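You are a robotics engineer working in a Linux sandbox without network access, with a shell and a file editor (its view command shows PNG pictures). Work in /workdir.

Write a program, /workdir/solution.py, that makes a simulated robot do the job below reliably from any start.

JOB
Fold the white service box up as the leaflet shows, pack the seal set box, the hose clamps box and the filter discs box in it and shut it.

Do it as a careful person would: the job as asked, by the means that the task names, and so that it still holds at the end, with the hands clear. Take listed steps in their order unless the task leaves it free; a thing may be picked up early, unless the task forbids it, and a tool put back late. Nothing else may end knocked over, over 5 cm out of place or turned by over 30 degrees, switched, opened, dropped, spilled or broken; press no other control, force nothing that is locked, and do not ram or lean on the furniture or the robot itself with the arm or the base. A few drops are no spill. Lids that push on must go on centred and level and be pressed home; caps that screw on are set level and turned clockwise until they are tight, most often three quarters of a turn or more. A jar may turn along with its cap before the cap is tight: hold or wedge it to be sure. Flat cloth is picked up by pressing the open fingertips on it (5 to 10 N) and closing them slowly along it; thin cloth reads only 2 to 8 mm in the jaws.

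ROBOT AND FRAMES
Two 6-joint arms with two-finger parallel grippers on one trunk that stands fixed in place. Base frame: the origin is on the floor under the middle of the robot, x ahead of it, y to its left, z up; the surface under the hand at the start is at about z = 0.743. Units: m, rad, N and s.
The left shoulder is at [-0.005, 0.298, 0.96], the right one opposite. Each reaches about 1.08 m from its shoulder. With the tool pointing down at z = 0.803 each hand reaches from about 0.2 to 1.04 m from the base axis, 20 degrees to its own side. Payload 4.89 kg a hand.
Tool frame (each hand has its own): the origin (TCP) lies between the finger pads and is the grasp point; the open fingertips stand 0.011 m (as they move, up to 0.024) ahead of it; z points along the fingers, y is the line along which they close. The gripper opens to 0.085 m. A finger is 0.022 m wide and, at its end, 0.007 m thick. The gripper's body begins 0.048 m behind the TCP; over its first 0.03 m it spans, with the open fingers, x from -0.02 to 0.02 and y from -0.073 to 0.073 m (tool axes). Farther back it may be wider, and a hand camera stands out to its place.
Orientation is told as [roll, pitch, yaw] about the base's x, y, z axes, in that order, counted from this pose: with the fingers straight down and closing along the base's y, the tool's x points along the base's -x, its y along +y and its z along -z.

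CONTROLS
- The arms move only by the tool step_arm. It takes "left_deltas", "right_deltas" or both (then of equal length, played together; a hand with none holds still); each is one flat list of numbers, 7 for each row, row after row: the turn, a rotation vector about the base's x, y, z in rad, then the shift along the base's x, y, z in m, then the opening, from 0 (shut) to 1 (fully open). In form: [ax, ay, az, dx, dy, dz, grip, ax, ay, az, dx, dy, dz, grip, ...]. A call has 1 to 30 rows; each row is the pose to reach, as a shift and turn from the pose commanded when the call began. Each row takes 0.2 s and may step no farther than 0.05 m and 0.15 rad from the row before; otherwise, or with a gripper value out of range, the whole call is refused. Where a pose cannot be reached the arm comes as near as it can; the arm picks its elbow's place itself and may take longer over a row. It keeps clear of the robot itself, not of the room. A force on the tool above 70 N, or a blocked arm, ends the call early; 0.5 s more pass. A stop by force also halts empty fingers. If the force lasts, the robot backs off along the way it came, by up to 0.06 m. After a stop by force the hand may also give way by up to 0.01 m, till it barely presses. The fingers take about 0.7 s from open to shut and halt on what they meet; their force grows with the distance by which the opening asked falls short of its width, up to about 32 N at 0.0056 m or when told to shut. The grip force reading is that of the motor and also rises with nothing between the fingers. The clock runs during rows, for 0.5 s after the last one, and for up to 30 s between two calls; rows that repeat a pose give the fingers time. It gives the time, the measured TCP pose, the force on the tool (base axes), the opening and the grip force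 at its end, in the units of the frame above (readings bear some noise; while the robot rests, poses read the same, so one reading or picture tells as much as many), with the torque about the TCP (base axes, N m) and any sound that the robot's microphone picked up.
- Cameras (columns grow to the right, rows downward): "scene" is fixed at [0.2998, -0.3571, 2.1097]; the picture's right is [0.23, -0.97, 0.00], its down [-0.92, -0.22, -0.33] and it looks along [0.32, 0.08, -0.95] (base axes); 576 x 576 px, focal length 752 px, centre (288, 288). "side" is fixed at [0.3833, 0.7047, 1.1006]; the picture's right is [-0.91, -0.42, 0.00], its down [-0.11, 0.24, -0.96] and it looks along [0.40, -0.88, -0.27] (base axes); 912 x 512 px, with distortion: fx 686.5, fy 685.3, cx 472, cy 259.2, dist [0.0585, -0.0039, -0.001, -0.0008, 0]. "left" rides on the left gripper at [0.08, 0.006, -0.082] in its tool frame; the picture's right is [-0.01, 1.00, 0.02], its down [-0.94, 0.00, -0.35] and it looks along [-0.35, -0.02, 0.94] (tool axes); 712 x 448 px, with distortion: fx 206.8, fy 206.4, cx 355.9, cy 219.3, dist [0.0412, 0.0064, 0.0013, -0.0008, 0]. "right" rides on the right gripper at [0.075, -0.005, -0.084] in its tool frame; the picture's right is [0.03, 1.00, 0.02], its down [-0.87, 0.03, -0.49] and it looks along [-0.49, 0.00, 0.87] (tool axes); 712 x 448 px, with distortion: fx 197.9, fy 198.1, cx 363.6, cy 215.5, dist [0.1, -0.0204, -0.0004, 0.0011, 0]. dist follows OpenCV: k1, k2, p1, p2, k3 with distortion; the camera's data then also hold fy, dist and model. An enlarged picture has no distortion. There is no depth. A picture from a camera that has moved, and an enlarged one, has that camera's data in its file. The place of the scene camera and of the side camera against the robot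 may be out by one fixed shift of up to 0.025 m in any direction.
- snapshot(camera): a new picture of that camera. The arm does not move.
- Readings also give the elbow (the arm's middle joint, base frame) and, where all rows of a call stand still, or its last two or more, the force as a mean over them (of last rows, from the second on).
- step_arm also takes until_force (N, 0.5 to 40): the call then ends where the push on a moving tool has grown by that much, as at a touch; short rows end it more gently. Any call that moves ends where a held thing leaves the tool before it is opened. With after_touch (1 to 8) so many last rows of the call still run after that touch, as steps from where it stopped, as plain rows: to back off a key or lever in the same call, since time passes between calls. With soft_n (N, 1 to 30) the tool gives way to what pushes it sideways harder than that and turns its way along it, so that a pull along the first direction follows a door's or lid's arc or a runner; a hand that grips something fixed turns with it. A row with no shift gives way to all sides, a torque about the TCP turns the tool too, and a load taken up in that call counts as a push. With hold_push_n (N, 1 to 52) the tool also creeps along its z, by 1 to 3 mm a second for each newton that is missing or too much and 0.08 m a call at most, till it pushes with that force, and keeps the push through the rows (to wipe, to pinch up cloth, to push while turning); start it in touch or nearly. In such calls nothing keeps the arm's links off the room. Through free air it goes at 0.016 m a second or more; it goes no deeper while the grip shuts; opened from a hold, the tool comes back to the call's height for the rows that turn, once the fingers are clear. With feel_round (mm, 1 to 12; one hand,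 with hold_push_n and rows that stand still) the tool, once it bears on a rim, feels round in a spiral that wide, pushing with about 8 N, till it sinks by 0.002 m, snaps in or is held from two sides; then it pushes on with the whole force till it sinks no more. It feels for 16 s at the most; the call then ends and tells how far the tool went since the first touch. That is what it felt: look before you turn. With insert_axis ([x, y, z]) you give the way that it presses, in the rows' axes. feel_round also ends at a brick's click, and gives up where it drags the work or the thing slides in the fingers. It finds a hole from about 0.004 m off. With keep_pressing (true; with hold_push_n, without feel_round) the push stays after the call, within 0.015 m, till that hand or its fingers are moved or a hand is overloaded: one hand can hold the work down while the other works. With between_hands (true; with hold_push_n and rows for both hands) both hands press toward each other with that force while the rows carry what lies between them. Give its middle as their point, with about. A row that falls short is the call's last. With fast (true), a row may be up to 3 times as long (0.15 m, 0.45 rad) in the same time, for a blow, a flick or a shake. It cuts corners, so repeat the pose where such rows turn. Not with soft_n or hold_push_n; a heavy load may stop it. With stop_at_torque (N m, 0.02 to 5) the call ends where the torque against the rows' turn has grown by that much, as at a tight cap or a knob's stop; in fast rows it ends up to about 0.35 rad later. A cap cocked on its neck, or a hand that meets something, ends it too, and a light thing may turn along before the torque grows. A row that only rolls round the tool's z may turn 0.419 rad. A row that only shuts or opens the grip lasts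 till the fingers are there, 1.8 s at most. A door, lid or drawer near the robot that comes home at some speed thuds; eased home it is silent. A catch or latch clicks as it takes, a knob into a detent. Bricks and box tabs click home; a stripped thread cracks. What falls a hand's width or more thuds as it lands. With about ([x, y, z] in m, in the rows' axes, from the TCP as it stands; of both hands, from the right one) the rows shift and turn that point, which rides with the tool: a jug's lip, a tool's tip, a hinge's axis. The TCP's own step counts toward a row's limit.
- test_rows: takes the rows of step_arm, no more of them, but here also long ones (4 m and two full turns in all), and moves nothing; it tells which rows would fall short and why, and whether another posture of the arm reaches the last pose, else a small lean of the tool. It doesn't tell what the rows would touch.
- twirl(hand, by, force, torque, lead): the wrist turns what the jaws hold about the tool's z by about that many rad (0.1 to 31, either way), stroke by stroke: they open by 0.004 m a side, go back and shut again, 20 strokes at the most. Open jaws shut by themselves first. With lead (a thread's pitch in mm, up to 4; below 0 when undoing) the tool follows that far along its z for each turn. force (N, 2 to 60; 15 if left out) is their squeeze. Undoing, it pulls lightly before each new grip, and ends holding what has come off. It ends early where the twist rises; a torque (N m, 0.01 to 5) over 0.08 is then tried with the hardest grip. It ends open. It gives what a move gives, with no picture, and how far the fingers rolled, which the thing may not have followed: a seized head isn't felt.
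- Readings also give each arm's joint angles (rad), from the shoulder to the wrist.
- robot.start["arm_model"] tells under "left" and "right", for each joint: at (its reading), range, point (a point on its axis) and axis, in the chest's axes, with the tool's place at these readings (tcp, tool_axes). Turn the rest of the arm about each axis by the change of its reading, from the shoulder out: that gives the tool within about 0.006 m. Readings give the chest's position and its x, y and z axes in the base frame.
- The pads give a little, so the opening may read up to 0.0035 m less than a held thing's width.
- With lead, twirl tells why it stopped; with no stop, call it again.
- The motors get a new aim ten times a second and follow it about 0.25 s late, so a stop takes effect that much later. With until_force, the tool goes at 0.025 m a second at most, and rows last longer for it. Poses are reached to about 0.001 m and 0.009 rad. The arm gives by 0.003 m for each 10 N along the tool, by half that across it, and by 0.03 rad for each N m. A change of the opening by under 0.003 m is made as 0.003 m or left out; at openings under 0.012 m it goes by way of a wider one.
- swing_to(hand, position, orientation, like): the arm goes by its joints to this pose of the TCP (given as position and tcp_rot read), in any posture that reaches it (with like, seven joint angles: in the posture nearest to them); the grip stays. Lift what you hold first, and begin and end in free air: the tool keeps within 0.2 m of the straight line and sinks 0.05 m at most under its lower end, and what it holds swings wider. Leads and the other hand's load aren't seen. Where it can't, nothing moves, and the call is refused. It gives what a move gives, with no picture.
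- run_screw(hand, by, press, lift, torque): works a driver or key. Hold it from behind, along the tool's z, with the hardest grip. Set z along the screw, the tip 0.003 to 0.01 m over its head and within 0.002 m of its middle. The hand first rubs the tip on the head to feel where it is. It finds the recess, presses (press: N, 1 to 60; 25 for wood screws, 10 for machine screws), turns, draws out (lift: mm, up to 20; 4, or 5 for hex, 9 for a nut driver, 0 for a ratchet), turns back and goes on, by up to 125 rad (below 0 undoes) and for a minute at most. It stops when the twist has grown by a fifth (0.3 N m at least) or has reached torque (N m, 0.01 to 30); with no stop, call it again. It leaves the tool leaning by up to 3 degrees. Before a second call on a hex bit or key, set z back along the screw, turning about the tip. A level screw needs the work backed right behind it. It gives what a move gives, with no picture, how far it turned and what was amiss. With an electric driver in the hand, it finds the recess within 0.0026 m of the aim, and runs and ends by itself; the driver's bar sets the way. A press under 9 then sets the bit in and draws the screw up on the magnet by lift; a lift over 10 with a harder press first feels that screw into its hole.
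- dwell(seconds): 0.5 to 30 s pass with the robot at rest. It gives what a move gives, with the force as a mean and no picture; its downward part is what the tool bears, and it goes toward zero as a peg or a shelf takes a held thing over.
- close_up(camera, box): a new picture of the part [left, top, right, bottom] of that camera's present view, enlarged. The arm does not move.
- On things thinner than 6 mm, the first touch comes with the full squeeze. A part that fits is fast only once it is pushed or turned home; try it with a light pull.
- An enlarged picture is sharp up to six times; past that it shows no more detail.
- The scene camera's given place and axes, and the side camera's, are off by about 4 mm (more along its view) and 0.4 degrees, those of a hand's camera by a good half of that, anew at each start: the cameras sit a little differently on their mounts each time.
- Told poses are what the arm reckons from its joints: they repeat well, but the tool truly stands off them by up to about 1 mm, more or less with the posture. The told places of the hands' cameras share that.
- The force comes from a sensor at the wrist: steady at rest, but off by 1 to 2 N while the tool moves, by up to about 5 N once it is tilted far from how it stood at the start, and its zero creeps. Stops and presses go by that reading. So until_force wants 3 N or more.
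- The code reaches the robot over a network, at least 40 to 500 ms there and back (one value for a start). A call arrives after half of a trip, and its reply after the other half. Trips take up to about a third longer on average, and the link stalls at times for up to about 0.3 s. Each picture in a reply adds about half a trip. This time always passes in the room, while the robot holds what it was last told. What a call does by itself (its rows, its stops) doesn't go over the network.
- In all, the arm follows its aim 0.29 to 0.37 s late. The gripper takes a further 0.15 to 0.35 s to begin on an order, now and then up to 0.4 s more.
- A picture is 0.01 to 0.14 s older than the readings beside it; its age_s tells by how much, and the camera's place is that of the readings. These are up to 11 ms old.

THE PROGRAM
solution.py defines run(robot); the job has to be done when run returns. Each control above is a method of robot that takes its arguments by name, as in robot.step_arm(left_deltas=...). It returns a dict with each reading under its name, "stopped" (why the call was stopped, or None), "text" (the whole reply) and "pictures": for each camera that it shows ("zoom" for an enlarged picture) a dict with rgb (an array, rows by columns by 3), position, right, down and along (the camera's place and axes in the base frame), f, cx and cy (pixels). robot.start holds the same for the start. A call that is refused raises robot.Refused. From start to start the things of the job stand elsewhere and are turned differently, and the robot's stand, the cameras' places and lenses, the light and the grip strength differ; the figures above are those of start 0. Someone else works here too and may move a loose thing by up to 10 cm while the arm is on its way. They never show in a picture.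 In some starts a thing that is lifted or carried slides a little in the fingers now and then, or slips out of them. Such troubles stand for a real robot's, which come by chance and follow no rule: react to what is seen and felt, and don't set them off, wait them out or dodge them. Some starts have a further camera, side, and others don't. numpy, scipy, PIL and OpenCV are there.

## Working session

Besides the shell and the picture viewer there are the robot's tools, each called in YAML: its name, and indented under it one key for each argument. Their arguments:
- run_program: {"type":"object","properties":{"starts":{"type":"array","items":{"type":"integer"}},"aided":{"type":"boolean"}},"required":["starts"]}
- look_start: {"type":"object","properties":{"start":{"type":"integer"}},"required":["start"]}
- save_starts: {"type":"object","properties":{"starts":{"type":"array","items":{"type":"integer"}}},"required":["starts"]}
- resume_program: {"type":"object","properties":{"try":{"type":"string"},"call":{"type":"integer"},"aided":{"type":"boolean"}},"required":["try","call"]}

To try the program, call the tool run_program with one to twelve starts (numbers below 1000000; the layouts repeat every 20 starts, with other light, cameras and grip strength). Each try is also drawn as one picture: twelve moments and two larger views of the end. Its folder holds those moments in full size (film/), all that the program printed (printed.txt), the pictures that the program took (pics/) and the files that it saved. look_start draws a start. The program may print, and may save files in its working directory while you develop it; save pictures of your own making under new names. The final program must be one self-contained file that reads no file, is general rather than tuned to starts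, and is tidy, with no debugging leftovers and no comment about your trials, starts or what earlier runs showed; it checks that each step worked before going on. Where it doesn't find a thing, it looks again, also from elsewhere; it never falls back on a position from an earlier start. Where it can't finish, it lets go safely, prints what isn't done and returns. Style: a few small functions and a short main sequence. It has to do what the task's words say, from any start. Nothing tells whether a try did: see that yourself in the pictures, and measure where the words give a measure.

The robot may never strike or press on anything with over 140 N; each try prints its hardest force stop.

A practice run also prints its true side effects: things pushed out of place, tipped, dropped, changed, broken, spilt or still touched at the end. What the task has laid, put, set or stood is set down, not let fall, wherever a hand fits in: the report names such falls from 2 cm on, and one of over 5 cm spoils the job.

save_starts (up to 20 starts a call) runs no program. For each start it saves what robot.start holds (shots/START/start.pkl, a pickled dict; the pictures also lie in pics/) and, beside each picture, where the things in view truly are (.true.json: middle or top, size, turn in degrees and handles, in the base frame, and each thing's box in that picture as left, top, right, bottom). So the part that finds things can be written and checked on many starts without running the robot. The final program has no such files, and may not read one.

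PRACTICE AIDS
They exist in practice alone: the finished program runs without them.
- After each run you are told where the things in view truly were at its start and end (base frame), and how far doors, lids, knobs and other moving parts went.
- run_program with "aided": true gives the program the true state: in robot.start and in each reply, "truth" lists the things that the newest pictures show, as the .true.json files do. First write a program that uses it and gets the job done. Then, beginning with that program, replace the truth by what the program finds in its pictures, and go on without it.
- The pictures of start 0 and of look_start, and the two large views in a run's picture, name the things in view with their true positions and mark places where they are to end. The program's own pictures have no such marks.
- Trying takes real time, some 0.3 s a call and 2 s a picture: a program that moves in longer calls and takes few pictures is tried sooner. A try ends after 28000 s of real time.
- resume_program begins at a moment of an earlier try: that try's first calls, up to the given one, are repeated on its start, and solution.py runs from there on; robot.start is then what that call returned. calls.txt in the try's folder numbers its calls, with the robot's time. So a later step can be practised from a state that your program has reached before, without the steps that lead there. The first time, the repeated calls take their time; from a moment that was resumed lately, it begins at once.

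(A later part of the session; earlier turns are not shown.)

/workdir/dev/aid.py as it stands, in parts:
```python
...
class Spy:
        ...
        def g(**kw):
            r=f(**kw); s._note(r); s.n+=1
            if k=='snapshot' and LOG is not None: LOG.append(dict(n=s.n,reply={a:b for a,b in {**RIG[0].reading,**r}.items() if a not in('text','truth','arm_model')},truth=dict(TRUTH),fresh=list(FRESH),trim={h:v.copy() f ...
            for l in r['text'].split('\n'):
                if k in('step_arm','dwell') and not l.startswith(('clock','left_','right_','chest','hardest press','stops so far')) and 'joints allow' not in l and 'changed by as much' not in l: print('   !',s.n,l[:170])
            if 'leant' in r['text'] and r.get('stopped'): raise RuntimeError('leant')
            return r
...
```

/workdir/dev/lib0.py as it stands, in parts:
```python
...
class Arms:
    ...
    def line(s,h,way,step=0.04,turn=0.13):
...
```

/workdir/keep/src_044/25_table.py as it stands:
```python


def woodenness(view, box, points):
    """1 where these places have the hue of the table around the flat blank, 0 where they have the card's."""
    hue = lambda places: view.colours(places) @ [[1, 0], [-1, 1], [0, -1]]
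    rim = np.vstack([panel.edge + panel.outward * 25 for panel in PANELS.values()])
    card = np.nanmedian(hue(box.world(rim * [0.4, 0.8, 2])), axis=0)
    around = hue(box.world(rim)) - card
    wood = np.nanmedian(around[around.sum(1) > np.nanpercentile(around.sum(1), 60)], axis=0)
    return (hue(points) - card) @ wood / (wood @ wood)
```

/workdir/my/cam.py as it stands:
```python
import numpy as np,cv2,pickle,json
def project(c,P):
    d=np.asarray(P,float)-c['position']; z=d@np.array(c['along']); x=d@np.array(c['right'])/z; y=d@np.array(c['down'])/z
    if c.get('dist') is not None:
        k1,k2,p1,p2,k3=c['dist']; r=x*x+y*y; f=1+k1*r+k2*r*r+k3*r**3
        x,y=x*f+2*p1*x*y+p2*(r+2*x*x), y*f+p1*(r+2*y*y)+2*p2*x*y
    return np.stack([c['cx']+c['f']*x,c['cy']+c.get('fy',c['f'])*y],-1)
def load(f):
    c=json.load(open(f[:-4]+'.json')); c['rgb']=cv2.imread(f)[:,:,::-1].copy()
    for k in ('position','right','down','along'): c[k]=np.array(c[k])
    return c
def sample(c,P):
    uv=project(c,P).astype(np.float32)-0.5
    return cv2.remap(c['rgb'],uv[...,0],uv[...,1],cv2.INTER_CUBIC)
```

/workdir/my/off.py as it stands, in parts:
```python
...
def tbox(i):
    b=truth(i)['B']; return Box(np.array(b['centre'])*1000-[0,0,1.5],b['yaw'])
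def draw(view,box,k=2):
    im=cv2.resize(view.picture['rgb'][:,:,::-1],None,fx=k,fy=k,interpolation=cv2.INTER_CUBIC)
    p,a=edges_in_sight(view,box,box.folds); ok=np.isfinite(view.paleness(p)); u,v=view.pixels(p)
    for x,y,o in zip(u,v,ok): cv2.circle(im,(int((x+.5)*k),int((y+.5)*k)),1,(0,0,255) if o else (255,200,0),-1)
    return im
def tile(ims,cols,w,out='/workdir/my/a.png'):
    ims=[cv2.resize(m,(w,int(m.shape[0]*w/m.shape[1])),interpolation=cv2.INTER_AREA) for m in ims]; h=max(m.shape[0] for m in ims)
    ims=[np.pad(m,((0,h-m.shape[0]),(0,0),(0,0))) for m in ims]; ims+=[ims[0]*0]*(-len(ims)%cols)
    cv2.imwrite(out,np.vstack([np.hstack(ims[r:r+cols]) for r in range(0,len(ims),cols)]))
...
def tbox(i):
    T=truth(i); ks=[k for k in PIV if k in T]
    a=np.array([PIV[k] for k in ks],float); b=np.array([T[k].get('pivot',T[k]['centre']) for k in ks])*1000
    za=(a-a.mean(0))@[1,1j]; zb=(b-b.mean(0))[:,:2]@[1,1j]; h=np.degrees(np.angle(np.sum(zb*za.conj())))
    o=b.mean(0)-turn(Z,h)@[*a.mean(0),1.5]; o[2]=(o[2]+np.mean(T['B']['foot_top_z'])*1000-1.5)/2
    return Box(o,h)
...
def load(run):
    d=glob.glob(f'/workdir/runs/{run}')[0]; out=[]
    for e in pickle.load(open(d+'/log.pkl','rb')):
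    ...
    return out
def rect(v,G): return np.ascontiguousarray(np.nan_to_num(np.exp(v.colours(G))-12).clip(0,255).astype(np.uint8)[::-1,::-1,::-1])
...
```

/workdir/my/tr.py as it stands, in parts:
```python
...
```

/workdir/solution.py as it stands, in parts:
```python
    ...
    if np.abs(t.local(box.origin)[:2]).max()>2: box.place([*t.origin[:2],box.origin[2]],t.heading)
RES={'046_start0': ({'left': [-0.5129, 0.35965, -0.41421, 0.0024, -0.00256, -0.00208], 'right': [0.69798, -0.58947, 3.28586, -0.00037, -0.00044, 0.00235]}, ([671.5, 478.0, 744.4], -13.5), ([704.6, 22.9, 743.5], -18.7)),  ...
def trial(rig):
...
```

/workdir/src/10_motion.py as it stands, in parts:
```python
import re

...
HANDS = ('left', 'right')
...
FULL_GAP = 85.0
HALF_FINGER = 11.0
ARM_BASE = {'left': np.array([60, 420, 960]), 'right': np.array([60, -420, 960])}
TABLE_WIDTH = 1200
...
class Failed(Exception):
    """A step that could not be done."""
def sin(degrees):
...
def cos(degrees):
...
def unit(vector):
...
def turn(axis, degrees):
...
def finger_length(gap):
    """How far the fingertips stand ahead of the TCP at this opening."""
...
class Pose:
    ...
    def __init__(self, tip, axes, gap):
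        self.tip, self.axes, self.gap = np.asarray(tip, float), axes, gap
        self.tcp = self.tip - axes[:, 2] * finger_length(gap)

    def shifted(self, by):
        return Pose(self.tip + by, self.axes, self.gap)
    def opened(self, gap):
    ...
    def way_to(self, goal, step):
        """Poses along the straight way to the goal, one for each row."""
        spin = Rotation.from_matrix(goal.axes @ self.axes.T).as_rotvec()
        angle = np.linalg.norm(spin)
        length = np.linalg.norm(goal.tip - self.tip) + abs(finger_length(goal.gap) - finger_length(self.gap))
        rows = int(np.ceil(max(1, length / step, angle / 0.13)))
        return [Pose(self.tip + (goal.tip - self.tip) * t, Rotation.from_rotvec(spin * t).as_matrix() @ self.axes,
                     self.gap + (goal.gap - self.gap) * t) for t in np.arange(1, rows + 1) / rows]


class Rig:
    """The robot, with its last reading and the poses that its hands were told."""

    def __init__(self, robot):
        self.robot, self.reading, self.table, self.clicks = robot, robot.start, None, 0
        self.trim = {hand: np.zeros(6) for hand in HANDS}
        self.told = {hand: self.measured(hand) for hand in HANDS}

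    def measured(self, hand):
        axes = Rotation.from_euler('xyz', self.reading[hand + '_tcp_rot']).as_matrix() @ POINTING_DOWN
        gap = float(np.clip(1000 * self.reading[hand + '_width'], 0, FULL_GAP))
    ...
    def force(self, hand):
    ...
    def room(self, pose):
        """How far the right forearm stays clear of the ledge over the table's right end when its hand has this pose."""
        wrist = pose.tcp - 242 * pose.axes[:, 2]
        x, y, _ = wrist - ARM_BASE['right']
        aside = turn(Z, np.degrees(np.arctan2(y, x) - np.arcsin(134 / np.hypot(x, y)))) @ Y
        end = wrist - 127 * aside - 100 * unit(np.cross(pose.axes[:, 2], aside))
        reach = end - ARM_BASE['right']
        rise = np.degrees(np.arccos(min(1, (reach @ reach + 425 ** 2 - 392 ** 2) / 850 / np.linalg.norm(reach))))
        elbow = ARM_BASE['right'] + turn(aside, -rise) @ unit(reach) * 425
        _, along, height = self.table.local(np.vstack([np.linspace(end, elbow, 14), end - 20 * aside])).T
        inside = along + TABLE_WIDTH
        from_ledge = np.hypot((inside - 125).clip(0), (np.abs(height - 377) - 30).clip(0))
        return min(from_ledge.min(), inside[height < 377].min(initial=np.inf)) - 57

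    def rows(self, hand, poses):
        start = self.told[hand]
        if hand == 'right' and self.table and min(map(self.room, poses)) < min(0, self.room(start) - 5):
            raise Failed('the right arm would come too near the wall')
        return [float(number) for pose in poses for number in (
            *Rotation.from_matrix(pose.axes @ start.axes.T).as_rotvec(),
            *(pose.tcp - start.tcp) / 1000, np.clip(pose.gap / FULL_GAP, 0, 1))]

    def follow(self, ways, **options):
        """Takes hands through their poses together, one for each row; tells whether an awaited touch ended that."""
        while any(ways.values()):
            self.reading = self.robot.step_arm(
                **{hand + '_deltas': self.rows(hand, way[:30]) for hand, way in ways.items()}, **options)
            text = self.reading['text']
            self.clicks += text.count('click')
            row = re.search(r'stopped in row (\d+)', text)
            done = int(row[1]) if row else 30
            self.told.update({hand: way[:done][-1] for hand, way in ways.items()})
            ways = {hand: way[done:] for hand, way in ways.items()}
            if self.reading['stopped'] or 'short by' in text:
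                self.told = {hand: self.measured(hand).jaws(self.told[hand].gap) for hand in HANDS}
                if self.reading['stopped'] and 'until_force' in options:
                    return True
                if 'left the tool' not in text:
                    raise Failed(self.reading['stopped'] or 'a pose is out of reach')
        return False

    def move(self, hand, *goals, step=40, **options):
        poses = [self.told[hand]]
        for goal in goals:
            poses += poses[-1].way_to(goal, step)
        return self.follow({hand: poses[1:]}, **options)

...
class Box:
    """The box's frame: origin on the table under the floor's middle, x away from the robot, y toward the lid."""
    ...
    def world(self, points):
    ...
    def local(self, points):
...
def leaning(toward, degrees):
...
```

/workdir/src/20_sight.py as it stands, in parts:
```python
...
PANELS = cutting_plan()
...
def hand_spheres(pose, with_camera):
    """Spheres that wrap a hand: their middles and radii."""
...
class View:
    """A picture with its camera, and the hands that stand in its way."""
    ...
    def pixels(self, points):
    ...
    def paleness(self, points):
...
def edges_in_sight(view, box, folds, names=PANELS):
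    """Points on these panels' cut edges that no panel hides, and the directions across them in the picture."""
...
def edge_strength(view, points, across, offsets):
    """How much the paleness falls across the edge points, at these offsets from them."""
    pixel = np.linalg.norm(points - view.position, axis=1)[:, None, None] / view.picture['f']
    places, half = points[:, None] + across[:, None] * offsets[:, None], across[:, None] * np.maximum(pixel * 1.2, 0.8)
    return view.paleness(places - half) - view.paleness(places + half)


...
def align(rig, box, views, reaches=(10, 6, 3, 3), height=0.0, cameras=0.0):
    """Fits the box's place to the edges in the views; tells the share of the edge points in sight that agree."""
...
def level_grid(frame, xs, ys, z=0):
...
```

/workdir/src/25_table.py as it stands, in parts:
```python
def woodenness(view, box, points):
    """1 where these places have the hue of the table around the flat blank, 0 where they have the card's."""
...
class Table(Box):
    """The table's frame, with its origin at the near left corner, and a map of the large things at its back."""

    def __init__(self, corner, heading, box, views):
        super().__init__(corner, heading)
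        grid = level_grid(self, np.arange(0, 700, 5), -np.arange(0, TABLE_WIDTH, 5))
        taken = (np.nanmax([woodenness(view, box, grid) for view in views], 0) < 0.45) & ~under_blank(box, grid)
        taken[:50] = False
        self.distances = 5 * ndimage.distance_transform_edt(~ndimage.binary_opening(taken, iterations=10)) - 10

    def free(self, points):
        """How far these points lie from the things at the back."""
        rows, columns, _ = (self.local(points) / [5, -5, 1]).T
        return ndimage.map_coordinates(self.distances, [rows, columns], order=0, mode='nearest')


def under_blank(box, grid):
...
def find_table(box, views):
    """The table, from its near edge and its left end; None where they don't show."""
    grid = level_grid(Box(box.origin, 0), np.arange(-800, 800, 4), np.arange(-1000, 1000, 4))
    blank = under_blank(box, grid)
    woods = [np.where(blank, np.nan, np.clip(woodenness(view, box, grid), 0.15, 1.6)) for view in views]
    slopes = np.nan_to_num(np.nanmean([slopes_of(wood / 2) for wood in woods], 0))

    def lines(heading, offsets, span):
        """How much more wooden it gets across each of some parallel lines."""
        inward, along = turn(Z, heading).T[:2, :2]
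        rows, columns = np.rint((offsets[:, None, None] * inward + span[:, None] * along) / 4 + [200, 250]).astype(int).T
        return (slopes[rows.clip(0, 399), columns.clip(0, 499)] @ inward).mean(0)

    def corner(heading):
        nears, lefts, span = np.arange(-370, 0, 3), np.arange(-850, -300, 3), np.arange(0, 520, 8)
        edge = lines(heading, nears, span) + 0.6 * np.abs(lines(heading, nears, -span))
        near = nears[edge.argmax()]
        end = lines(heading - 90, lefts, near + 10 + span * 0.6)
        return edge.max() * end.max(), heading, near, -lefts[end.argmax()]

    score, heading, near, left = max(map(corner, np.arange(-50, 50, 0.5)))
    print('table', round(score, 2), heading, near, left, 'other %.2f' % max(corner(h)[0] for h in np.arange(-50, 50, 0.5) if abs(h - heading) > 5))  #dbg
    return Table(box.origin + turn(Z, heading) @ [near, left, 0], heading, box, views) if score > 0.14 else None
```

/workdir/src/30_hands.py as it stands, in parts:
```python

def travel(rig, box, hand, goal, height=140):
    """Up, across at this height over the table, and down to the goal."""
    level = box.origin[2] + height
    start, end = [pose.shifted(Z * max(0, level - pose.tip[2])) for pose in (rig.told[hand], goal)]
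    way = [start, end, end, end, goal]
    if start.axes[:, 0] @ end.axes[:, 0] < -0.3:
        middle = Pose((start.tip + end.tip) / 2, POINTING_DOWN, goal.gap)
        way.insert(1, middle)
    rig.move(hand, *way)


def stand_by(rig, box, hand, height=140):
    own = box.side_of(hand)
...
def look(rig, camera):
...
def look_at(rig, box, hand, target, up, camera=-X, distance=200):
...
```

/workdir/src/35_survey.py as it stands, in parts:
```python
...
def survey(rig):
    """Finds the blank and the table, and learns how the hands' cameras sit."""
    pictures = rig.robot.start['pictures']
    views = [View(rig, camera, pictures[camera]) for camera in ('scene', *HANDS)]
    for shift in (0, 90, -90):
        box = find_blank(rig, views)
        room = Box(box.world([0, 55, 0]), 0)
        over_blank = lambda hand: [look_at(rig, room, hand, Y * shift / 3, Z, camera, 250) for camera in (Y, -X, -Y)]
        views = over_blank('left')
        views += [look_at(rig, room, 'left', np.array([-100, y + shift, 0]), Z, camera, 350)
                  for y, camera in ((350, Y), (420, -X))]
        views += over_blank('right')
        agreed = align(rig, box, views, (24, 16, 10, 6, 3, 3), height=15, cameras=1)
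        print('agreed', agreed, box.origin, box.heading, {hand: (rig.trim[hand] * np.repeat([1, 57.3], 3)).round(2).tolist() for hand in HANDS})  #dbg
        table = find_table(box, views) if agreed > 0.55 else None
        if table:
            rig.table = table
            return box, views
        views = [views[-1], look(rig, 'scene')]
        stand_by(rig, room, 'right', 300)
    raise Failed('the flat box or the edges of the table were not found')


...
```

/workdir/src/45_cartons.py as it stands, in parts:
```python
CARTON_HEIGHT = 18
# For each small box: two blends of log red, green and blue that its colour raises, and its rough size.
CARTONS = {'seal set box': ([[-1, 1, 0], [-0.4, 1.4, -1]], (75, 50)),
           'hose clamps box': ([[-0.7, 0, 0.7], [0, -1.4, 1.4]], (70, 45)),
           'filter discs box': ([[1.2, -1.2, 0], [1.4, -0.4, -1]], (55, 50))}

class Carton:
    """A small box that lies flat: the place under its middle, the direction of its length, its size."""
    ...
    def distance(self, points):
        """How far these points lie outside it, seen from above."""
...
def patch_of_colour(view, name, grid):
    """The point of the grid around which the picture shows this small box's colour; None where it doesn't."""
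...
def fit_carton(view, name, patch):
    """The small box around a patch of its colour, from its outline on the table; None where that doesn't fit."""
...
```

```bash
cd /workdir
python3 - <<'E'
p='/workdir/src/10_motion.py'; s=open(p).read()
s=s.replace("min(initial=np.inf)) - 57","min(initial=np.inf)) - 75")
s=s.replace("< min(0, self.room(start) - 5)","< min(-5, self.room(start) - 5)")
s=s.replace("""        self.tcp = self.tip - axes[:, 2] * finger_length(gap)
""","""        self.tcp = self.tip - axes[:, 2] * finger_length(gap)
        self.wrist = self.tcp - axes[:, 2] * 242
""")
s=s.replace("""        wrist = pose.tcp - 242 * pose.axes[:, 2]
        x, y, _ = wrist - ARM""","""        x, y, _ = pose.wrist - ARM""").replace("end = wrist - 127","end = pose.wrist - 127")
open(p,'w').write(s)
p='/workdir/src/30_hands.py'; s=open(p).read()
s=s.replace('''def travel(rig''','''def off_the_wall(rig, pose):
    while rig.table and rig.room(pose) < 0:
        pose = pose.shifted(rig.table.axes @ Y * 4)
    return pose


def travel(rig''')
s=s.replace('''    rig.move(hand, *way)


def stand_by''','''    if hand == 'right' and rig.table:
        way = [off_the_wall(rig, pose) for pose in rig.told[hand].way_through(way, 40)] + [goal]
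    rig.move(hand, *way)


def stand_by''')
open(p,'w').write(s)
p='/workdir/src/10_motion.py'; s=open(p).read()
s=s.replace('''

class Rig:''','''
    def way_through(self, goals, step):
        poses = [self]
        for goal in goals:
            poses += poses[-1].way_to(goal, step)
        return poses[1:]


class Rig:''')
s=s.replace('''        poses = [self.told[hand]]
        for goal in goals:
            poses += poses[-1].way_to(goal, step)
        return self.follow({hand: poses[1:]}, **options)''','''        return self.follow({hand: self.told[hand].way_through(goals, step)}, **options)''')
s=s.replace("max(1, length / step, angle / 0.13)))","max(1, length / step, angle / 0.13) - 0.05))")
open(p,'w').write(s)
p='/workdir/src/25_table.py'; s=open(p).read()
s=s.replace('''    def __init__(self, corner, heading, box, views):
        super().__init__(corner, heading)
''','''    def chart(self, box, views):
''').replace("heading, box, views) if score > 0.14","heading) if score > 0.11")
open(p,'w').write(s)
p='/workdir/src/35_survey.py'; s=open(p).read()
s=s.replace('''        table = find_table(box, views) if agreed > 0.55 else None
        if table:
            rig.table = table
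''','''        rig.table = find_table(box, views) if agreed > 0.55 else None
        if rig.table:
            views.append(look_down(rig, 180, -850))
            rig.table.chart(box, views)
''')
open(p,'w').write(s)
E
cat >> src/45_cartons.py <<'E'


def look_down(rig, x, y):
    return look_at(rig, rig.table, 'right', np.array([x, y, 0]), Z, -X, 300)


def carton_on_table(rig, box, view, name):
    """This small box, where the picture shows it on the table outside the tray."""
    grid = level_grid(rig.table, np.arange(-20, 520, 3), np.arange(20 - TABLE_WIDTH, -300, 3), CARTON_HEIGHT)
    grid[Carton(box.origin, box.heading, (190, 160)).distance(grid) < 0] = -1e5
    patch = patch_of_colour(view, name, grid)
    return None if patch is None else fit_carton(view, name, patch)


def cartons_on_table(rig, box, view, names=CARTONS):
    found = {name: carton_on_table(rig, box, view, name) for name in names}
    return {name: carton for name, carton in found.items() if carton}


def find_cartons(rig, box, name):
    """The small boxes on the table, from the first outlook that shows this one."""
    for x, y in ((180, -850), (290, -850), (80, -850), (180, -650), (180, -450), (330, -700)):
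        cartons = cartons_on_table(rig, box, look_down(rig, x, y))
        if name in cartons:
            return cartons
    raise Failed(f'the {name} was not found')
E
cat > src/50_pack.py <<'E'


# Where each small box is set down in the tray, where the hand's camera is then, and toward which wall it is pushed.
SPOTS = {'seal set box': ([-24, 2, 3], -Y, -X * 76), 'hose clamps box': ([27, 3, 3], -X, Y * 59),
         'filter discs box': ([25, -25, 3], -Y, None)}
WALL_CLEAR = 100


class Grip:
    """A way for the right hand to take a small box by two of its sides."""

    def __init__(self, carton, quarter, skew, lean, offset):
        self.lean, self.skew = lean, skew
        self.crosswise = quarter % 2 == 0 or carton.size[0] < 1.25 * carton.size[1]
        self.width = carton.size[1 - quarter % 2]
        self.span = (self.width + 30 * abs(sin(skew))) / cos(skew)
        frame = Box(carton.foot, 0)
        camera = turn(Z, carton.heading + 90 * quarter + skew) @ X
        tip = turn(Z, -skew) @ camera * offset + camera * 8 * sin(lean) + Z * (3.5 + HALF_FINGER * sin(lean))
        self.pose = frame.pose(tip, leaning(-camera, lean), camera, min(self.span + 14, FULL_GAP))
        self.direct = self.crosswise and not (lean or skew or offset)
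        self.cost = (20 * (not self.direct) + lean / 5 + abs(skew) / 2 + abs(offset) / 2
                     + 4 * max(0, self.span + 10 - FULL_GAP))

    def risk(self, rig, others):
        """Grows as the hand and its arm come near to the wall, the robot, the stands and the other small boxes."""
        pose, half = self.pose, self.pose.gap / 2
        middles, radii = hand_spheres(pose, True)
        fingers = pose.tip + [(x, side * y, -z) for x in (-11, 0, 11) for side in (1, -1) for y in (half, half + 13)
                              for z in (0, 20)] @ pose.axes.T
        reach = np.hypot(*(pose.wrist - ARM_BASE['right'])[:2])
        lacks = [10 * (2 - rig.room(pose.shifted(Z * z))) for z in (0, 40)]
        lacks += [10 * (285 - reach), 10 * (reach - 880), 1000 * (pose.axes[0, 0] - 0.75)]
        lacks += [np.max(radii - 15 - rig.table.free(middles)), *[5 * (5 - other.distance(fingers).min()) for other in others]]
        return np.clip(lacks, 0, None).sum()


def best_grip(rig, carton, others):
    grips = [Grip(carton, *choice) for choice in product(range(4), (0, 12, -12, 24, -24), (0, 15, 25, 35, 45, 54), (0, 12, -12))]
    best, least = None, np.inf
    for grip in sorted(grips, key=lambda grip: grip.cost):
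        if grip.cost < least and grip.cost + grip.risk(rig, others) < least:
            best, least = grip, grip.cost + grip.risk(rig, others)
    best.total = least  #dbg
    return best


def holding(rig):
    return rig.reading['right_gripper_force'] > 2.5


def hover_over(rig, box, name):
    """Brings the open hand over a small box; tells the grip for it and where all of them lie, once it sees it there."""
    cartons = find_cartons(rig, box, name)
    for _ in range(4):
        expected = cartons.pop(name)
        grip = best_grip(rig, expected, cartons.values())
        travel(rig, rig.table, 'right', off_the_wall(rig, grip.pose.opened(FULL_GAP).shifted(Z * 70)), 0)
        seen = cartons_on_table(rig, box, look(rig, 'right'), [name])
        rep_carton(rig, name, expected, seen, grip)  #dbg
        cartons = {**cartons, **seen} if seen else find_cartons(rig, box, name)
        if seen and np.linalg.norm(seen[name].foot - expected.foot) < 10:
            return cartons.pop(name), list(cartons.values())
    raise Failed(f'the {name} does not stay in sight')


def pick_up(rig, grip):
    """Lowers the fingers around a small box, shuts them gently and lifts; tells whether they hold it."""
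    above = grip.pose.shifted(Z * 28)
    travel(rig, rig.table, 'right', above, 50)
    if not rig.move('right', grip.pose, step=4, until_force=5):
        for gap in np.arange(grip.span, grip.width - 14, -3.2):
            rig.move('right', grip.pose.opened(gap))
            if rig.reading['right_gripper_force'] > 7:
                break
    print('   grip', round(grip.width, 1), rig.reading['right_width'], rig.reading['right_gripper_force'])  #dbg
    if not holding(rig):
        rig.move('right', rig.told['right'].opened(grip.pose.gap))
    rig.move('right', above.opened(rig.told['right'].gap), step=10)
    return holding(rig)


def put_down(rig, frame, goal, height):
    """Carries what the hand holds to a pose, lowers it till it stands and lets go; tells whether it came along."""
    goal = goal.opened(rig.told['right'].gap)
    travel(rig, frame, 'right', goal.shifted(Z * min(height, WALL_CLEAR)), height)
    for lift, options in ((20, {'step': 20}), (-2, {'step': 2.5, 'until_force': 4})):
        if holding(rig):
            rig.move('right', goal.shifted(Z * lift), **options)
    arrived = holding(rig)
    print('   put', arrived, frame.local(rig.measured('right').tip), rig.force('right'), rig.reading['right_gripper_force'])  #dbg
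    loose = rig.told['right'].opened(rig.measured('right').gap + 7)
    rig.move('right', loose, loose)
    rig.move('right', loose.shifted(Z * 25), goal.opened(loose.gap).shifted(Z * min(height, WALL_CLEAR)), step=15)
    return arrived


def move_clear(rig, box, carton, others, grip):
    """Sets a held small box down where the hand can take it from straight above."""
    table, tray = rig.table, Carton(box.world(Y * 130), box.heading, (200, 430))

    def room(place):
        upright = rig.room(table.pose([*place, 70]))
        point = table.world([*place, 0])
        return min(upright, table.free(point[None])[0] - 70, place[0] - 70, tray.distance(point) - 70,
                   *[other.distance(point) - 55 for other in others], 30) - np.linalg.norm(point - carton.foot) / 20

    place = max(product(range(80, 340, 20), range(-880, -600, 20)), key=room)
    return put_down(rig, table, table.pose([*place, table.local(grip.pose.tip)[2]], leaning(Y, grip.lean), -Y), 28)


def push_aside(rig, box, spot, wall, width):
    """Pushes the small box at a spot in the tray till its far side is where the wall's vector ends."""
    way = unit(wall)
    at = lambda depth, z: box.pose(spot + way * (depth - spot @ way - HALF_FINGER) + Z * z, Z, -np.abs(way), 20)
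    start, end = spot @ way - width / 2 - 7, np.linalg.norm(wall) - width
    travel(rig, box, 'right', at(start, 28), WALL_CLEAR)
    if not rig.move('right', at(start, 5), step=4, until_force=5):
        rig.move('right', at(end, 5), at(end, 5), at(end - 5, 5), step=5)
    rig.move('right', rig.told['right'].shifted(Z * WALL_CLEAR))


def pack(rig, box, name):
    spot, camera, wall = SPOTS[name]
    for _ in range(6):
        carton, others = hover_over(rig, box, name)
        grip = best_grip(rig, carton, others)
        if not pick_up(rig, grip):
            continue
        width = rig.measured('right').gap + 1.5
        if not grip.direct:
            move_clear(rig, box, carton, others, grip)
        elif put_down(rig, box, box.pose(spot + Z * 3.5, Z, camera), WALL_CLEAR if box.lid_hand == 'left' else 240):
            if wall is not None:
                push_aside(rig, box, np.array(spot), wall, width)
            return
    raise Failed(f'the {name} could not be brought into the tray')
E
sed -i 's/^import re$/import re\nfrom itertools import product/' src/10_motion.py
cat >> dev/aid.py <<'E'
def rep_carton(rig,name,expected,seen,grip):
    t=TRUTH.get(name)
    def err(c):
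        if not t: return rig.table.local(c.foot)[:2]
        e=(c.foot-np.array(t['centre'])*1000)@turn(Z,t['yaw']); return np.r_[e[:2],(c.heading-t['yaw']+90)%180-90,c.size-np.array(t['size'][:2])*1000]
    print('[%d]'%rig.robot.n,name[:6],err(expected),err(seen[name]) if seen else None,'lean',grip.lean,'skew',grip.skew,'cost %.0f %.0f'%(grip.cost,grip.total))
E
cat > my/plan.py <<'E'
import sys,os; sys.path.insert(0,'/workdir/my')
from off import *
ims=[]
for r in sys.argv[1:]:
    V=load(r); v=V[-1]; rig=v.rig; T=Table(rig.table.origin,rig.table.heading); rig.table=T
    b0=tbox(int(r.split('start')[1])%20); T.origin[2]=b0.origin[2]
    tb=[x.e['true'] for x in V if 'true' in x.e][-1]; box=Box(*tb[:2])
    T.chart(b0,V[:8]); d0=T.distances; T.chart(box,[v]); T.distances=np.minimum(T.distances,d0)
    cs=cartons_on_table(rig,box,v); out=[]; t0=time.time()
    G=level_grid(T,np.arange(0,700,2.5),-np.arange(0,1200,2.5)[::-1]); im=rect(v,G); m=cv2.resize(np.uint8(T.distances<-5),None,fx=2,fy=2)[::-1]>0; im[m]=im[m]//2+np.uint8([0,0,100])
    for k in list(cs):
        c=cs.pop(k); g=best_grip(rig,c,cs.values()); out.append('%s l%d s%d w%.0f c%.0f+%.0f'%('D' if g.direct else '-',g.lean,g.skew,g.width,g.cost,g.total-g.cost))
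        px=lambda p:(int(-T.local(p)[1]/2.5),int(280-T.local(p)[0]/2.5)); P=g.pose
        cv2.line(im,px(P.tip+P.axes[:,1]*(P.gap/2+13)),px(P.tip-P.axes[:,1]*(P.gap/2+13)),(255,255,0),1); cv2.line(im,px(P.tip),px(P.wrist),(0,255,255),1)
    print(r,*out,'%.1fs'%(time.time()-t0),sep=' | '); ims.append(im)
tile(ims,3,480)
E
python3 my/plan.py 049_start2{0,1,2,4,5,6,7,8,9}
```

```text
049_start20 | - l45 s0 w72 c29+0 | - l15 s0 w72 c23+0 | - l25 s0 w49 c25+0 | 0.2s
049_start21 | D l0 s0 w49 c0+13 | D l0 s0 w44 c0+16 | - l25 s0 w51 c25+0 | 0.2s
049_start22 | - l15 s0 w71 c23+0 | - l15 s0 w45 c23+0 | D l0 s0 w47 c0+0 | 0.2s
049_start24 | - l35 s0 w53 c27+0 | - l25 s0 w41 c25+0 | - l25 s0 w61 c25+0 | 0.2s
049_start25 | - l54 s-24 w53 c43+0 | - l25 s0 w70 c25+0 | D l0 s0 w58 c0+0 | 0.2s
049_start26 | D l0 s0 w49 c0+0 | - l25 s0 w68 c25+0 | D l0 s0 w60 c0+6 | 0.2s
049_start27 | D l0 s0 w56 c0+0 | - l45 s0 w43 c29+0 | D l0 s0 w56 c0+0 | 0.2s
049_start28 | - l35 s0 w52 c27+0 | - l25 s0 w71 c25+0 | D l0 s0 w49 c0+0 | 0.2s
049_start29 | - l15 s0 w71 c23+0 | - l15 s0 w68 c23+0 | D l0 s0 w46 c0+0 | 0.2s
```

View /workdir/my/a.png

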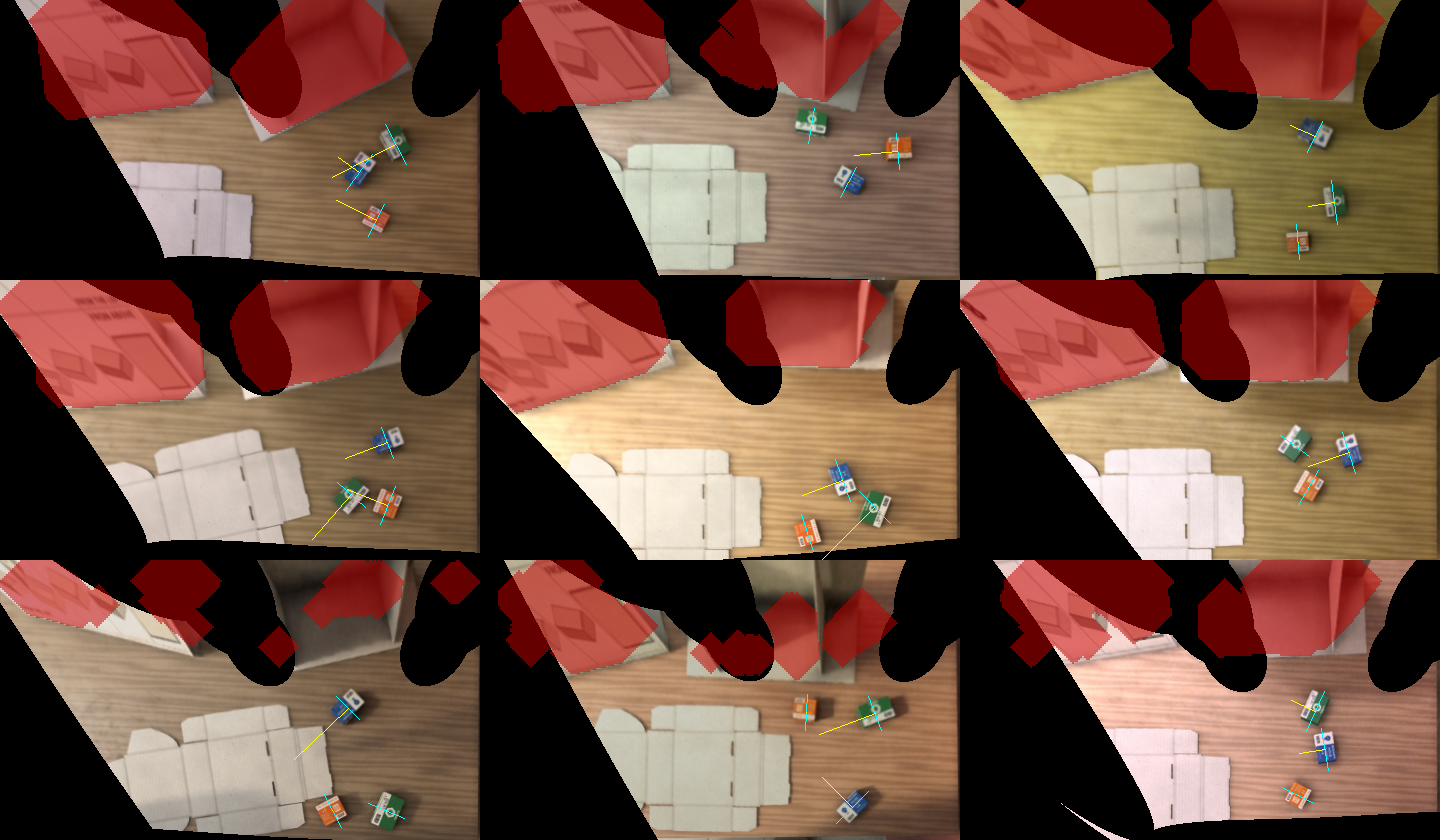

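```bash
cd /workdir; python3 - <<'E'
p='/workdir/src/25_table.py'; s=open(p).read()
a=s.index("        taken = (np.nanmax"); b=s.index("    def free(")
s=s[:a]+'''        taken = (np.nanmean([woodenness(view, box, grid) for view in views], 0) < 0.55) & ~under_blank(box, grid)
        taken[:60] = False
        large = ndimage.binary_opening(ndimage.uniform_filter(taken * 1.0, 5) > 0.5, iterations=8)
        taken = np.logical_or.accumulate(ndimage.binary_dilation(large, iterations=8, mask=ndimage.binary_opening(taken)))
        self.distances = 5 * ndimage.distance_transform_edt(~taken)

'''+s[b:]
open(p,'w').write(s)
p='/workdir/my/plan.py'; s=open(p).read()
s=s.replace("T.chart(b0,V[:8]); d0=T.distances; T.chart(box,[v]); T.distances=np.minimum(T.distances,d0)","""import off; W=off.woodenness
    off.woodenness=lambda view,b,g: np.where(under_blank(box,g),np.nan,W(view,box,g)) if view is v else W(view,b,g)
    T.chart(b0,V[:8]+[v]); off.woodenness=W""").replace("T.distances<-5","T.distances<1")
open(p,'w').write(s)
E
python3 my/plan.py 049_start2{0,1,2,3,4,5,7,8,9}
```

```text
049_start20 | - l45 s0 w72 c29+0 | - l15 s0 w72 c23+0 | - l25 s0 w49 c25+0 | 0.2s
049_start21 | D l0 s0 w49 c0+10 | D l0 s0 w44 c0+16 | - l25 s0 w51 c25+0 | 0.2s
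049_start22 | - l15 s0 w71 c23+0 | - l15 s0 w45 c23+0 | D l0 s0 w47 c0+0 | 0.2s
049_start23 | - l45 s0 w54 c29+0 | D l0 s0 w42 c0+0 | D l0 s0 w47 c0+0 | 0.2s
049_start24 | - l35 s0 w53 c27+0 | - l25 s0 w41 c25+0 | - l25 s0 w61 c25+0 | 0.2s
049_start25 | - l54 s-24 w53 c43+0 | - l25 s0 w70 c25+0 | D l0 s0 w58 c0+0 | 0.3s
049_start27 | D l0 s0 w56 c0+0 | - l45 s0 w43 c29+0 | D l0 s0 w56 c0+0 | 0.2s
049_start28 | - l35 s0 w52 c27+0 | - l25 s0 w71 c25+0 | D l0 s0 w49 c0+0 | 0.2s
049_start29 | - l15 s0 w71 c23+0 | - l15 s0 w68 c23+0 | D l0 s0 w46 c0+0 | 0.2s
```

View /workdir/my/a.png

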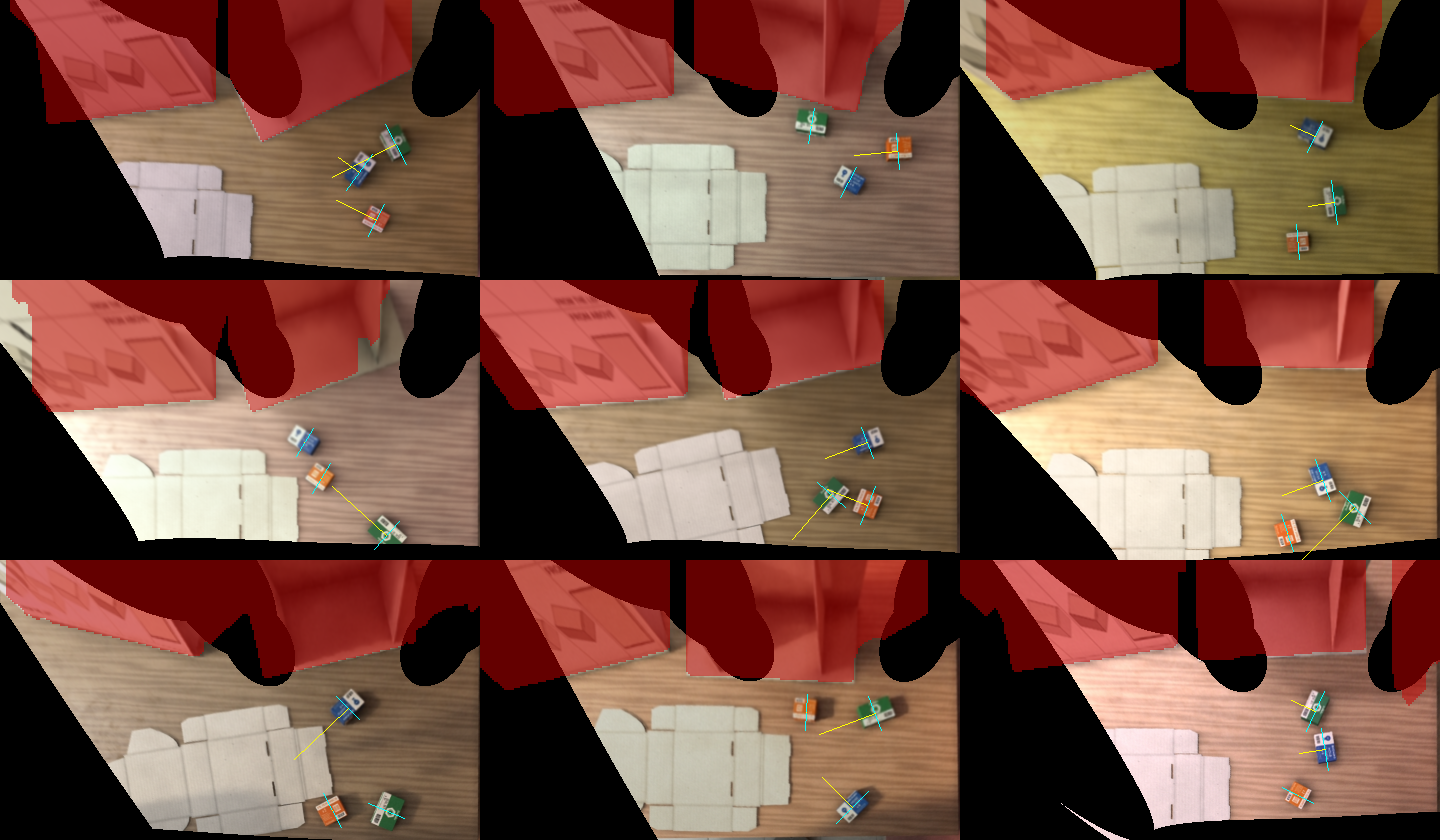

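```bash
cd /workdir; python3 - <<'E'
import sys,os; sys.path.insert(0,'/workdir/my')
from off import *
ims=[]
V=load('048_start16')+load('046_start15')
print([(i,v.e['tag']) for i,v in enumerate(V) if 'true' in v.e])
for i in (2,5,-2,-1):
    v=V[i]; o,h,f=v.e['true']; b=Box(o,h); b.folds=f
    im=draw(v,b,3); p,a=edges_in_sight(v,b,f); u,w=v.pixels(p); cx,cy=int(np.median(u)*3),int(np.median(w)*3)
    cy=np.clip(cy,300,1344-300); ims.append(im[cy-300:cy+300,cx-420:cx+420])
tile(ims,2,800)
E
```

```text
[(0, 'resumed'), (1, 'ears'), (2, 'back ears'), (3, 'held'), (4, 'front'), (5, 'tray'), (14, 'flat'), (15, 'side'), (16, 'side'), (17, 'ears'), (18, 'back ears'), (19, 'held'), (20, 'front'), (21, 'tray'), (22, 'held'), (23, 'back'), (24, 'laid'), (25, 'wings'), (26, 'ready')]
```

View /workdir/my/a.png

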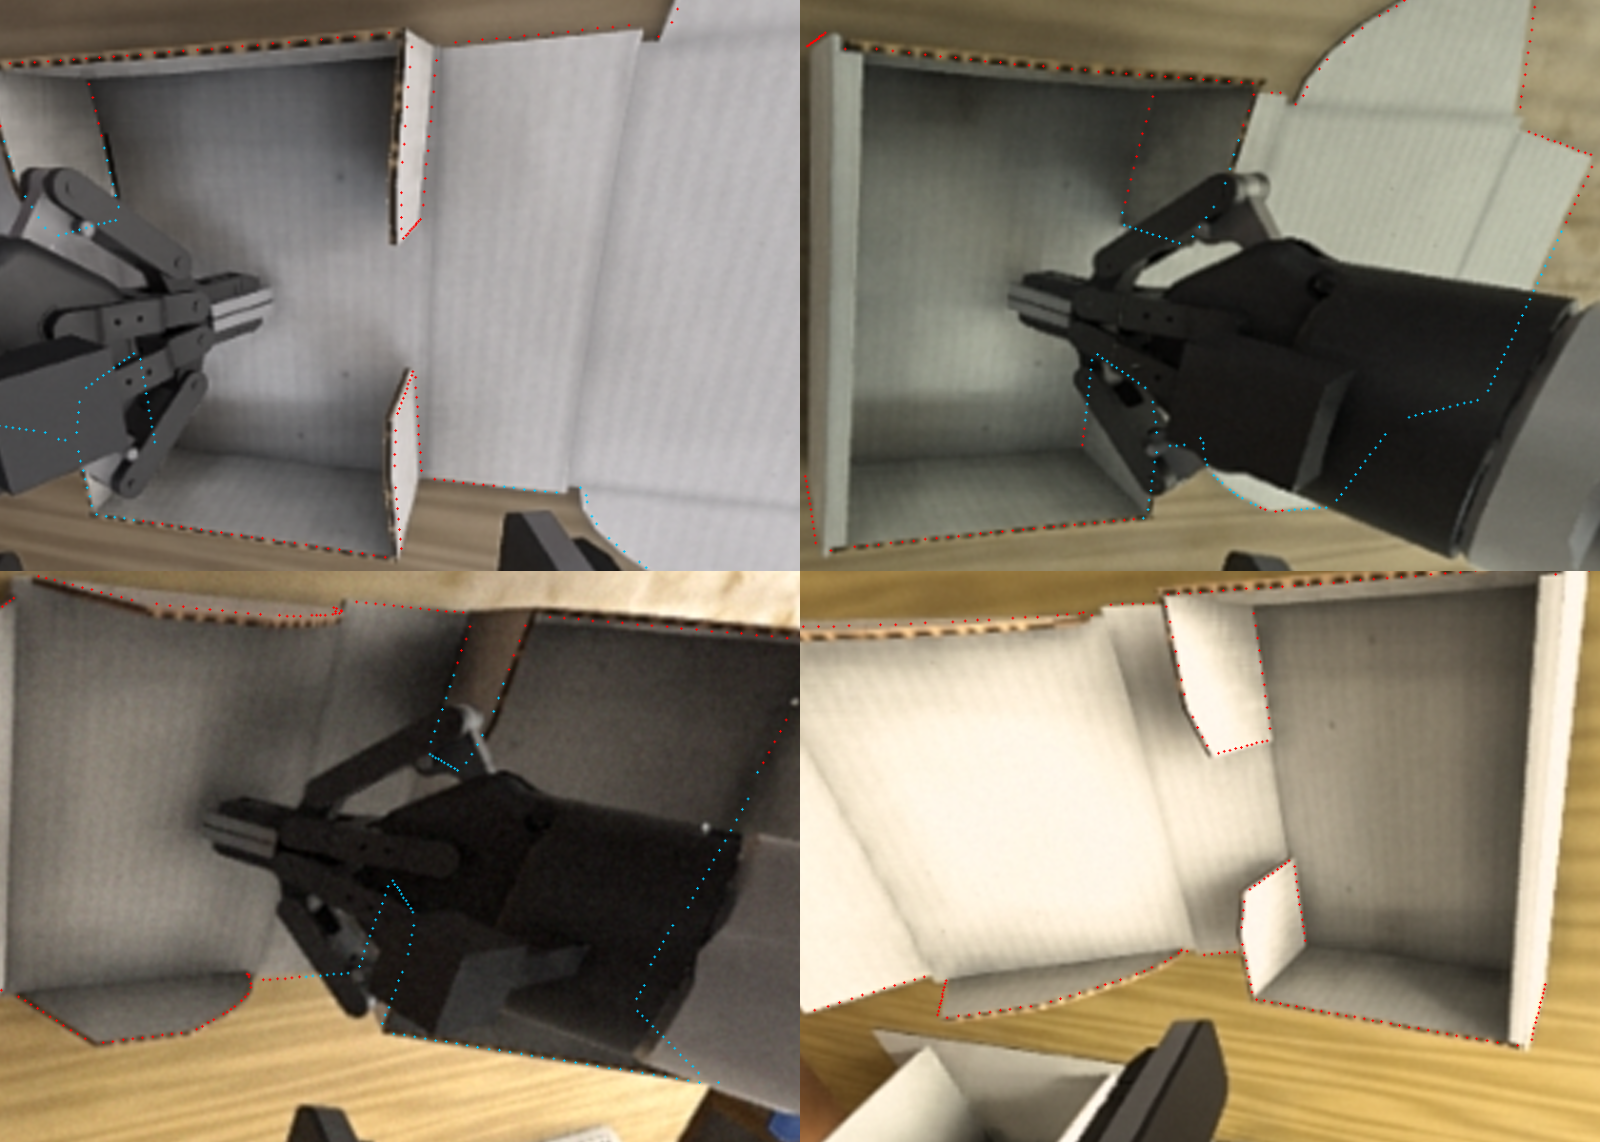

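```bash
cd /workdir; cat > my/cal.py <<'E'
import sys,os; sys.path.insert(0,'/workdir/my')
import off
from off import *
def raw(run):
    d=glob.glob(f'/workdir/runs/{run}')[0]; out=[]; rig=None
    for e in pickle.load(open(d+'/log.pkl','rb')):
        r=Rig(types.SimpleNamespace(start=e['reply'])); (c,p),=e['reply']['pictures'].items(); out.append((r,c,p,e))
    return out
def calibrated(run,cams=3):
    R=raw(run); rig=R[0][0]; V=[View(r,c,p) for r,c,p,e in R[:8]]; t=tbox(int(run.split('start')[1])%20)
    b=Box(t.origin,t.heading); align(rig,b,V,(10,6,3,3),height=15,cameras=1); lev=b.origin[2]-t.origin[2]
    b.origin[2]=t.origin[2]; align(rig,b,V,(4,3,3,3),cameras=cams); out=[]
    for r,c,p,e in R[8:]:
        r.trim=rig.trim; v=View(r,c,p); v.e=e; v.rig=r
        if e['table']: r.table=Box(*e['table'])
        out.append(v)
    return lev,rig,out
if __name__=='__main__':
  for pw in (0.01,1,2):
    def es(view, points, across, offsets):
        pixel = np.linalg.norm(points - view.position, axis=1)[:, None, None] / view.picture['f']
        places, half = points[:, None] + across[:, None] * offsets[:, None], across[:, None] * np.maximum(pixel * 1.2, 0.8)
        a,b=np.exp(view.paleness(places-half)/.6*pw),np.exp(view.paleness(places+half)/.6*pw)
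        return (a-b)/a.max(1,keepdims=True)*.6/pw
    off.edge_strength=es; print('power',pw)
    for run in ('046_start15','046_start16','049_start20','049_start24','049_start27','049_start29'):
        lev,rig,V=calibrated(run); ys=[]
        for v in V:
            if 'true' not in v.e: continue
            o,h,f=v.e['true']; t=Box(o,h); b=Box(o,h); b.folds=f; b.origin[2]=tbox(int(run.split('start')[1])%20).origin[2]; align(v.rig,b,[v]); ys.append(t.local(b.origin)[1]*(1 if v.camera==b.front_hand else -1))
        print(run,'%.1f'%lev,np.array([rig.trim[h][2] for h in HANDS]),np.array(ys))
E
python3 my/cal.py
```

```text
power 0.01
046_start15 0.5 [ 2.1 -2. ] [-0.2  0.2 -0.2  0.2  1.6  0.5  0.6 -0.7  1.  -0.   0.4 -0.2 -0.1]
046_start16 2.5 [3.6 1.9] [ 0.1  0.4  0.5  0.4  1.5  0.8  1.2  1.5  0.6  1.8 -0.  -0.9  1.4]
049_start20 3.8 [4.6 3.5] [0.4]
049_start24 3.1 [2.7 2.5] [-0.1]
049_start27 2.1 [1.9 2.5] [-0.3]
049_start29 0.0 [-0.6  0.1] [-1.4]
power 1
046_start15 -0.6 [ 0.8 -2.9] [-0.4 -0.2 -0.4 -0.1  1.5  0.2  0.5 -0.5  0.8  0.3  0.9  0.3  0.3]
046_start16 1.8 [3.  1.2] [-0.2  0.   0.2  0.1  1.4  0.5  1.1  1.3  0.6  2.   0.2 -0.8  1.3]
049_start20 2.7 [3.5 2.2] [-0.]
049_start24 2.3 [2.  1.6] [-0.4]
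049_start27 1.6 [1.5 1.8] [-0.7]
049_start29 -0.6 [-1.3 -0.3] [-1.]
power 2
046_start15 -1.7 [-0.3 -3.8] [-0.7 -0.6 -0.7 -0.5  1.2  0.2  0.4 -0.1  0.7  0.7  1.2  1.   0.5]
046_start16 1.5 [2.2 0.5] [-0.8 -0.4 -0.4 -0.5  1.4 -0.2  0.7  1.   0.7  2.5  0.5 -0.6  1. ]
049_start20 1.7 [2.6 1.2] [-0.1]
049_start24 1.6 [1.3 0.7] [-0.7]
049_start27 1.2 [1.1 1.3] [-0.9]
049_start29 -1.2 [-2.  -0.7] [-1.1]
```

```bash
cd /workdir; python3 - <<'E'
p='/workdir/src/20_sight.py'; s=open(p).read()
s=s.replace('''    return view.paleness(places - half) - view.paleness(places + half)
''','''    inside, outside = np.exp(2.3 * view.paleness(places - half)), np.exp(2.3 * view.paleness(places + half))
    return (inside - outside) / inside.max(1, keepdims=True) / 2.3
''')
open(p,'w').write(s)
E
python3 - <<'E'
import sys; sys.path.insert(0,'/workdir/my')
from cal import *
for run in ('046_start15','046_start16'):
    lev,rig,V=calibrated(run)
    for v in V:
        if v.e.get('tag') not in ('back ears','held','tray','ready','ears'): continue
        o,h,f=v.e['true']; b=Box(o,h); b.folds=f; out=[]
        for n in PANELS:
            p,a=edges_in_sight(v,b,f,[n]); offs=np.linspace(-4,4,41); S=edge_strength(v,p,a,offs); ok=np.isfinite(S).all(1); ok[ok]=S[ok].max(1)>.08
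            ay=a@b.axes[:,1]; ok&=abs(ay)>.7
            if ok.sum()>4: out.append('%s %.1f'%(''.join(map(str,n)),np.median(offs[S[ok].argmax(1)]/ay[ok])))
        print(run[-2:],v.e['tag'],'F' if v.camera==b.front_hand else 'L',' '.join(out))
E
```

```text
15 ears F inner -0.4 ear1-1 1.3 ear-1-1 0.4
15 back ears L wing1 -2.2 ear11 -1.4 ear-11 -1.2 ear-1-1 3.3
15 held F inner 0.0 ear1-1 1.3 ear-11 0.5 ear-1-1 0.9
15 tray F front -0.2 ear-11 0.0
15 held L flap -0.4 wing1 -1.1 ear11 -1.5 wing-1 -0.6 ear-11 -1.2
15 ready F front 0.0 ear11 0.5 ear-11 0.5
16 ears F inner 0.0 ear1-1 1.8 ear-1-1 1.8
16 back ears L flap -2.7 wing1 -1.9 ear11 -1.2 ear-11 -1.0 ear-1-1 -0.7
16 held F inner 0.2 ear1-1 1.2 ear-1-1 1.6
16 tray F inner 1.7
16 held L flap -0.2 ear11 -1.2 wing-1 -0.6 ear-11 -1.1
16 ready F inner 1.2 ear11 -1.0 ear-11 -0.8
```

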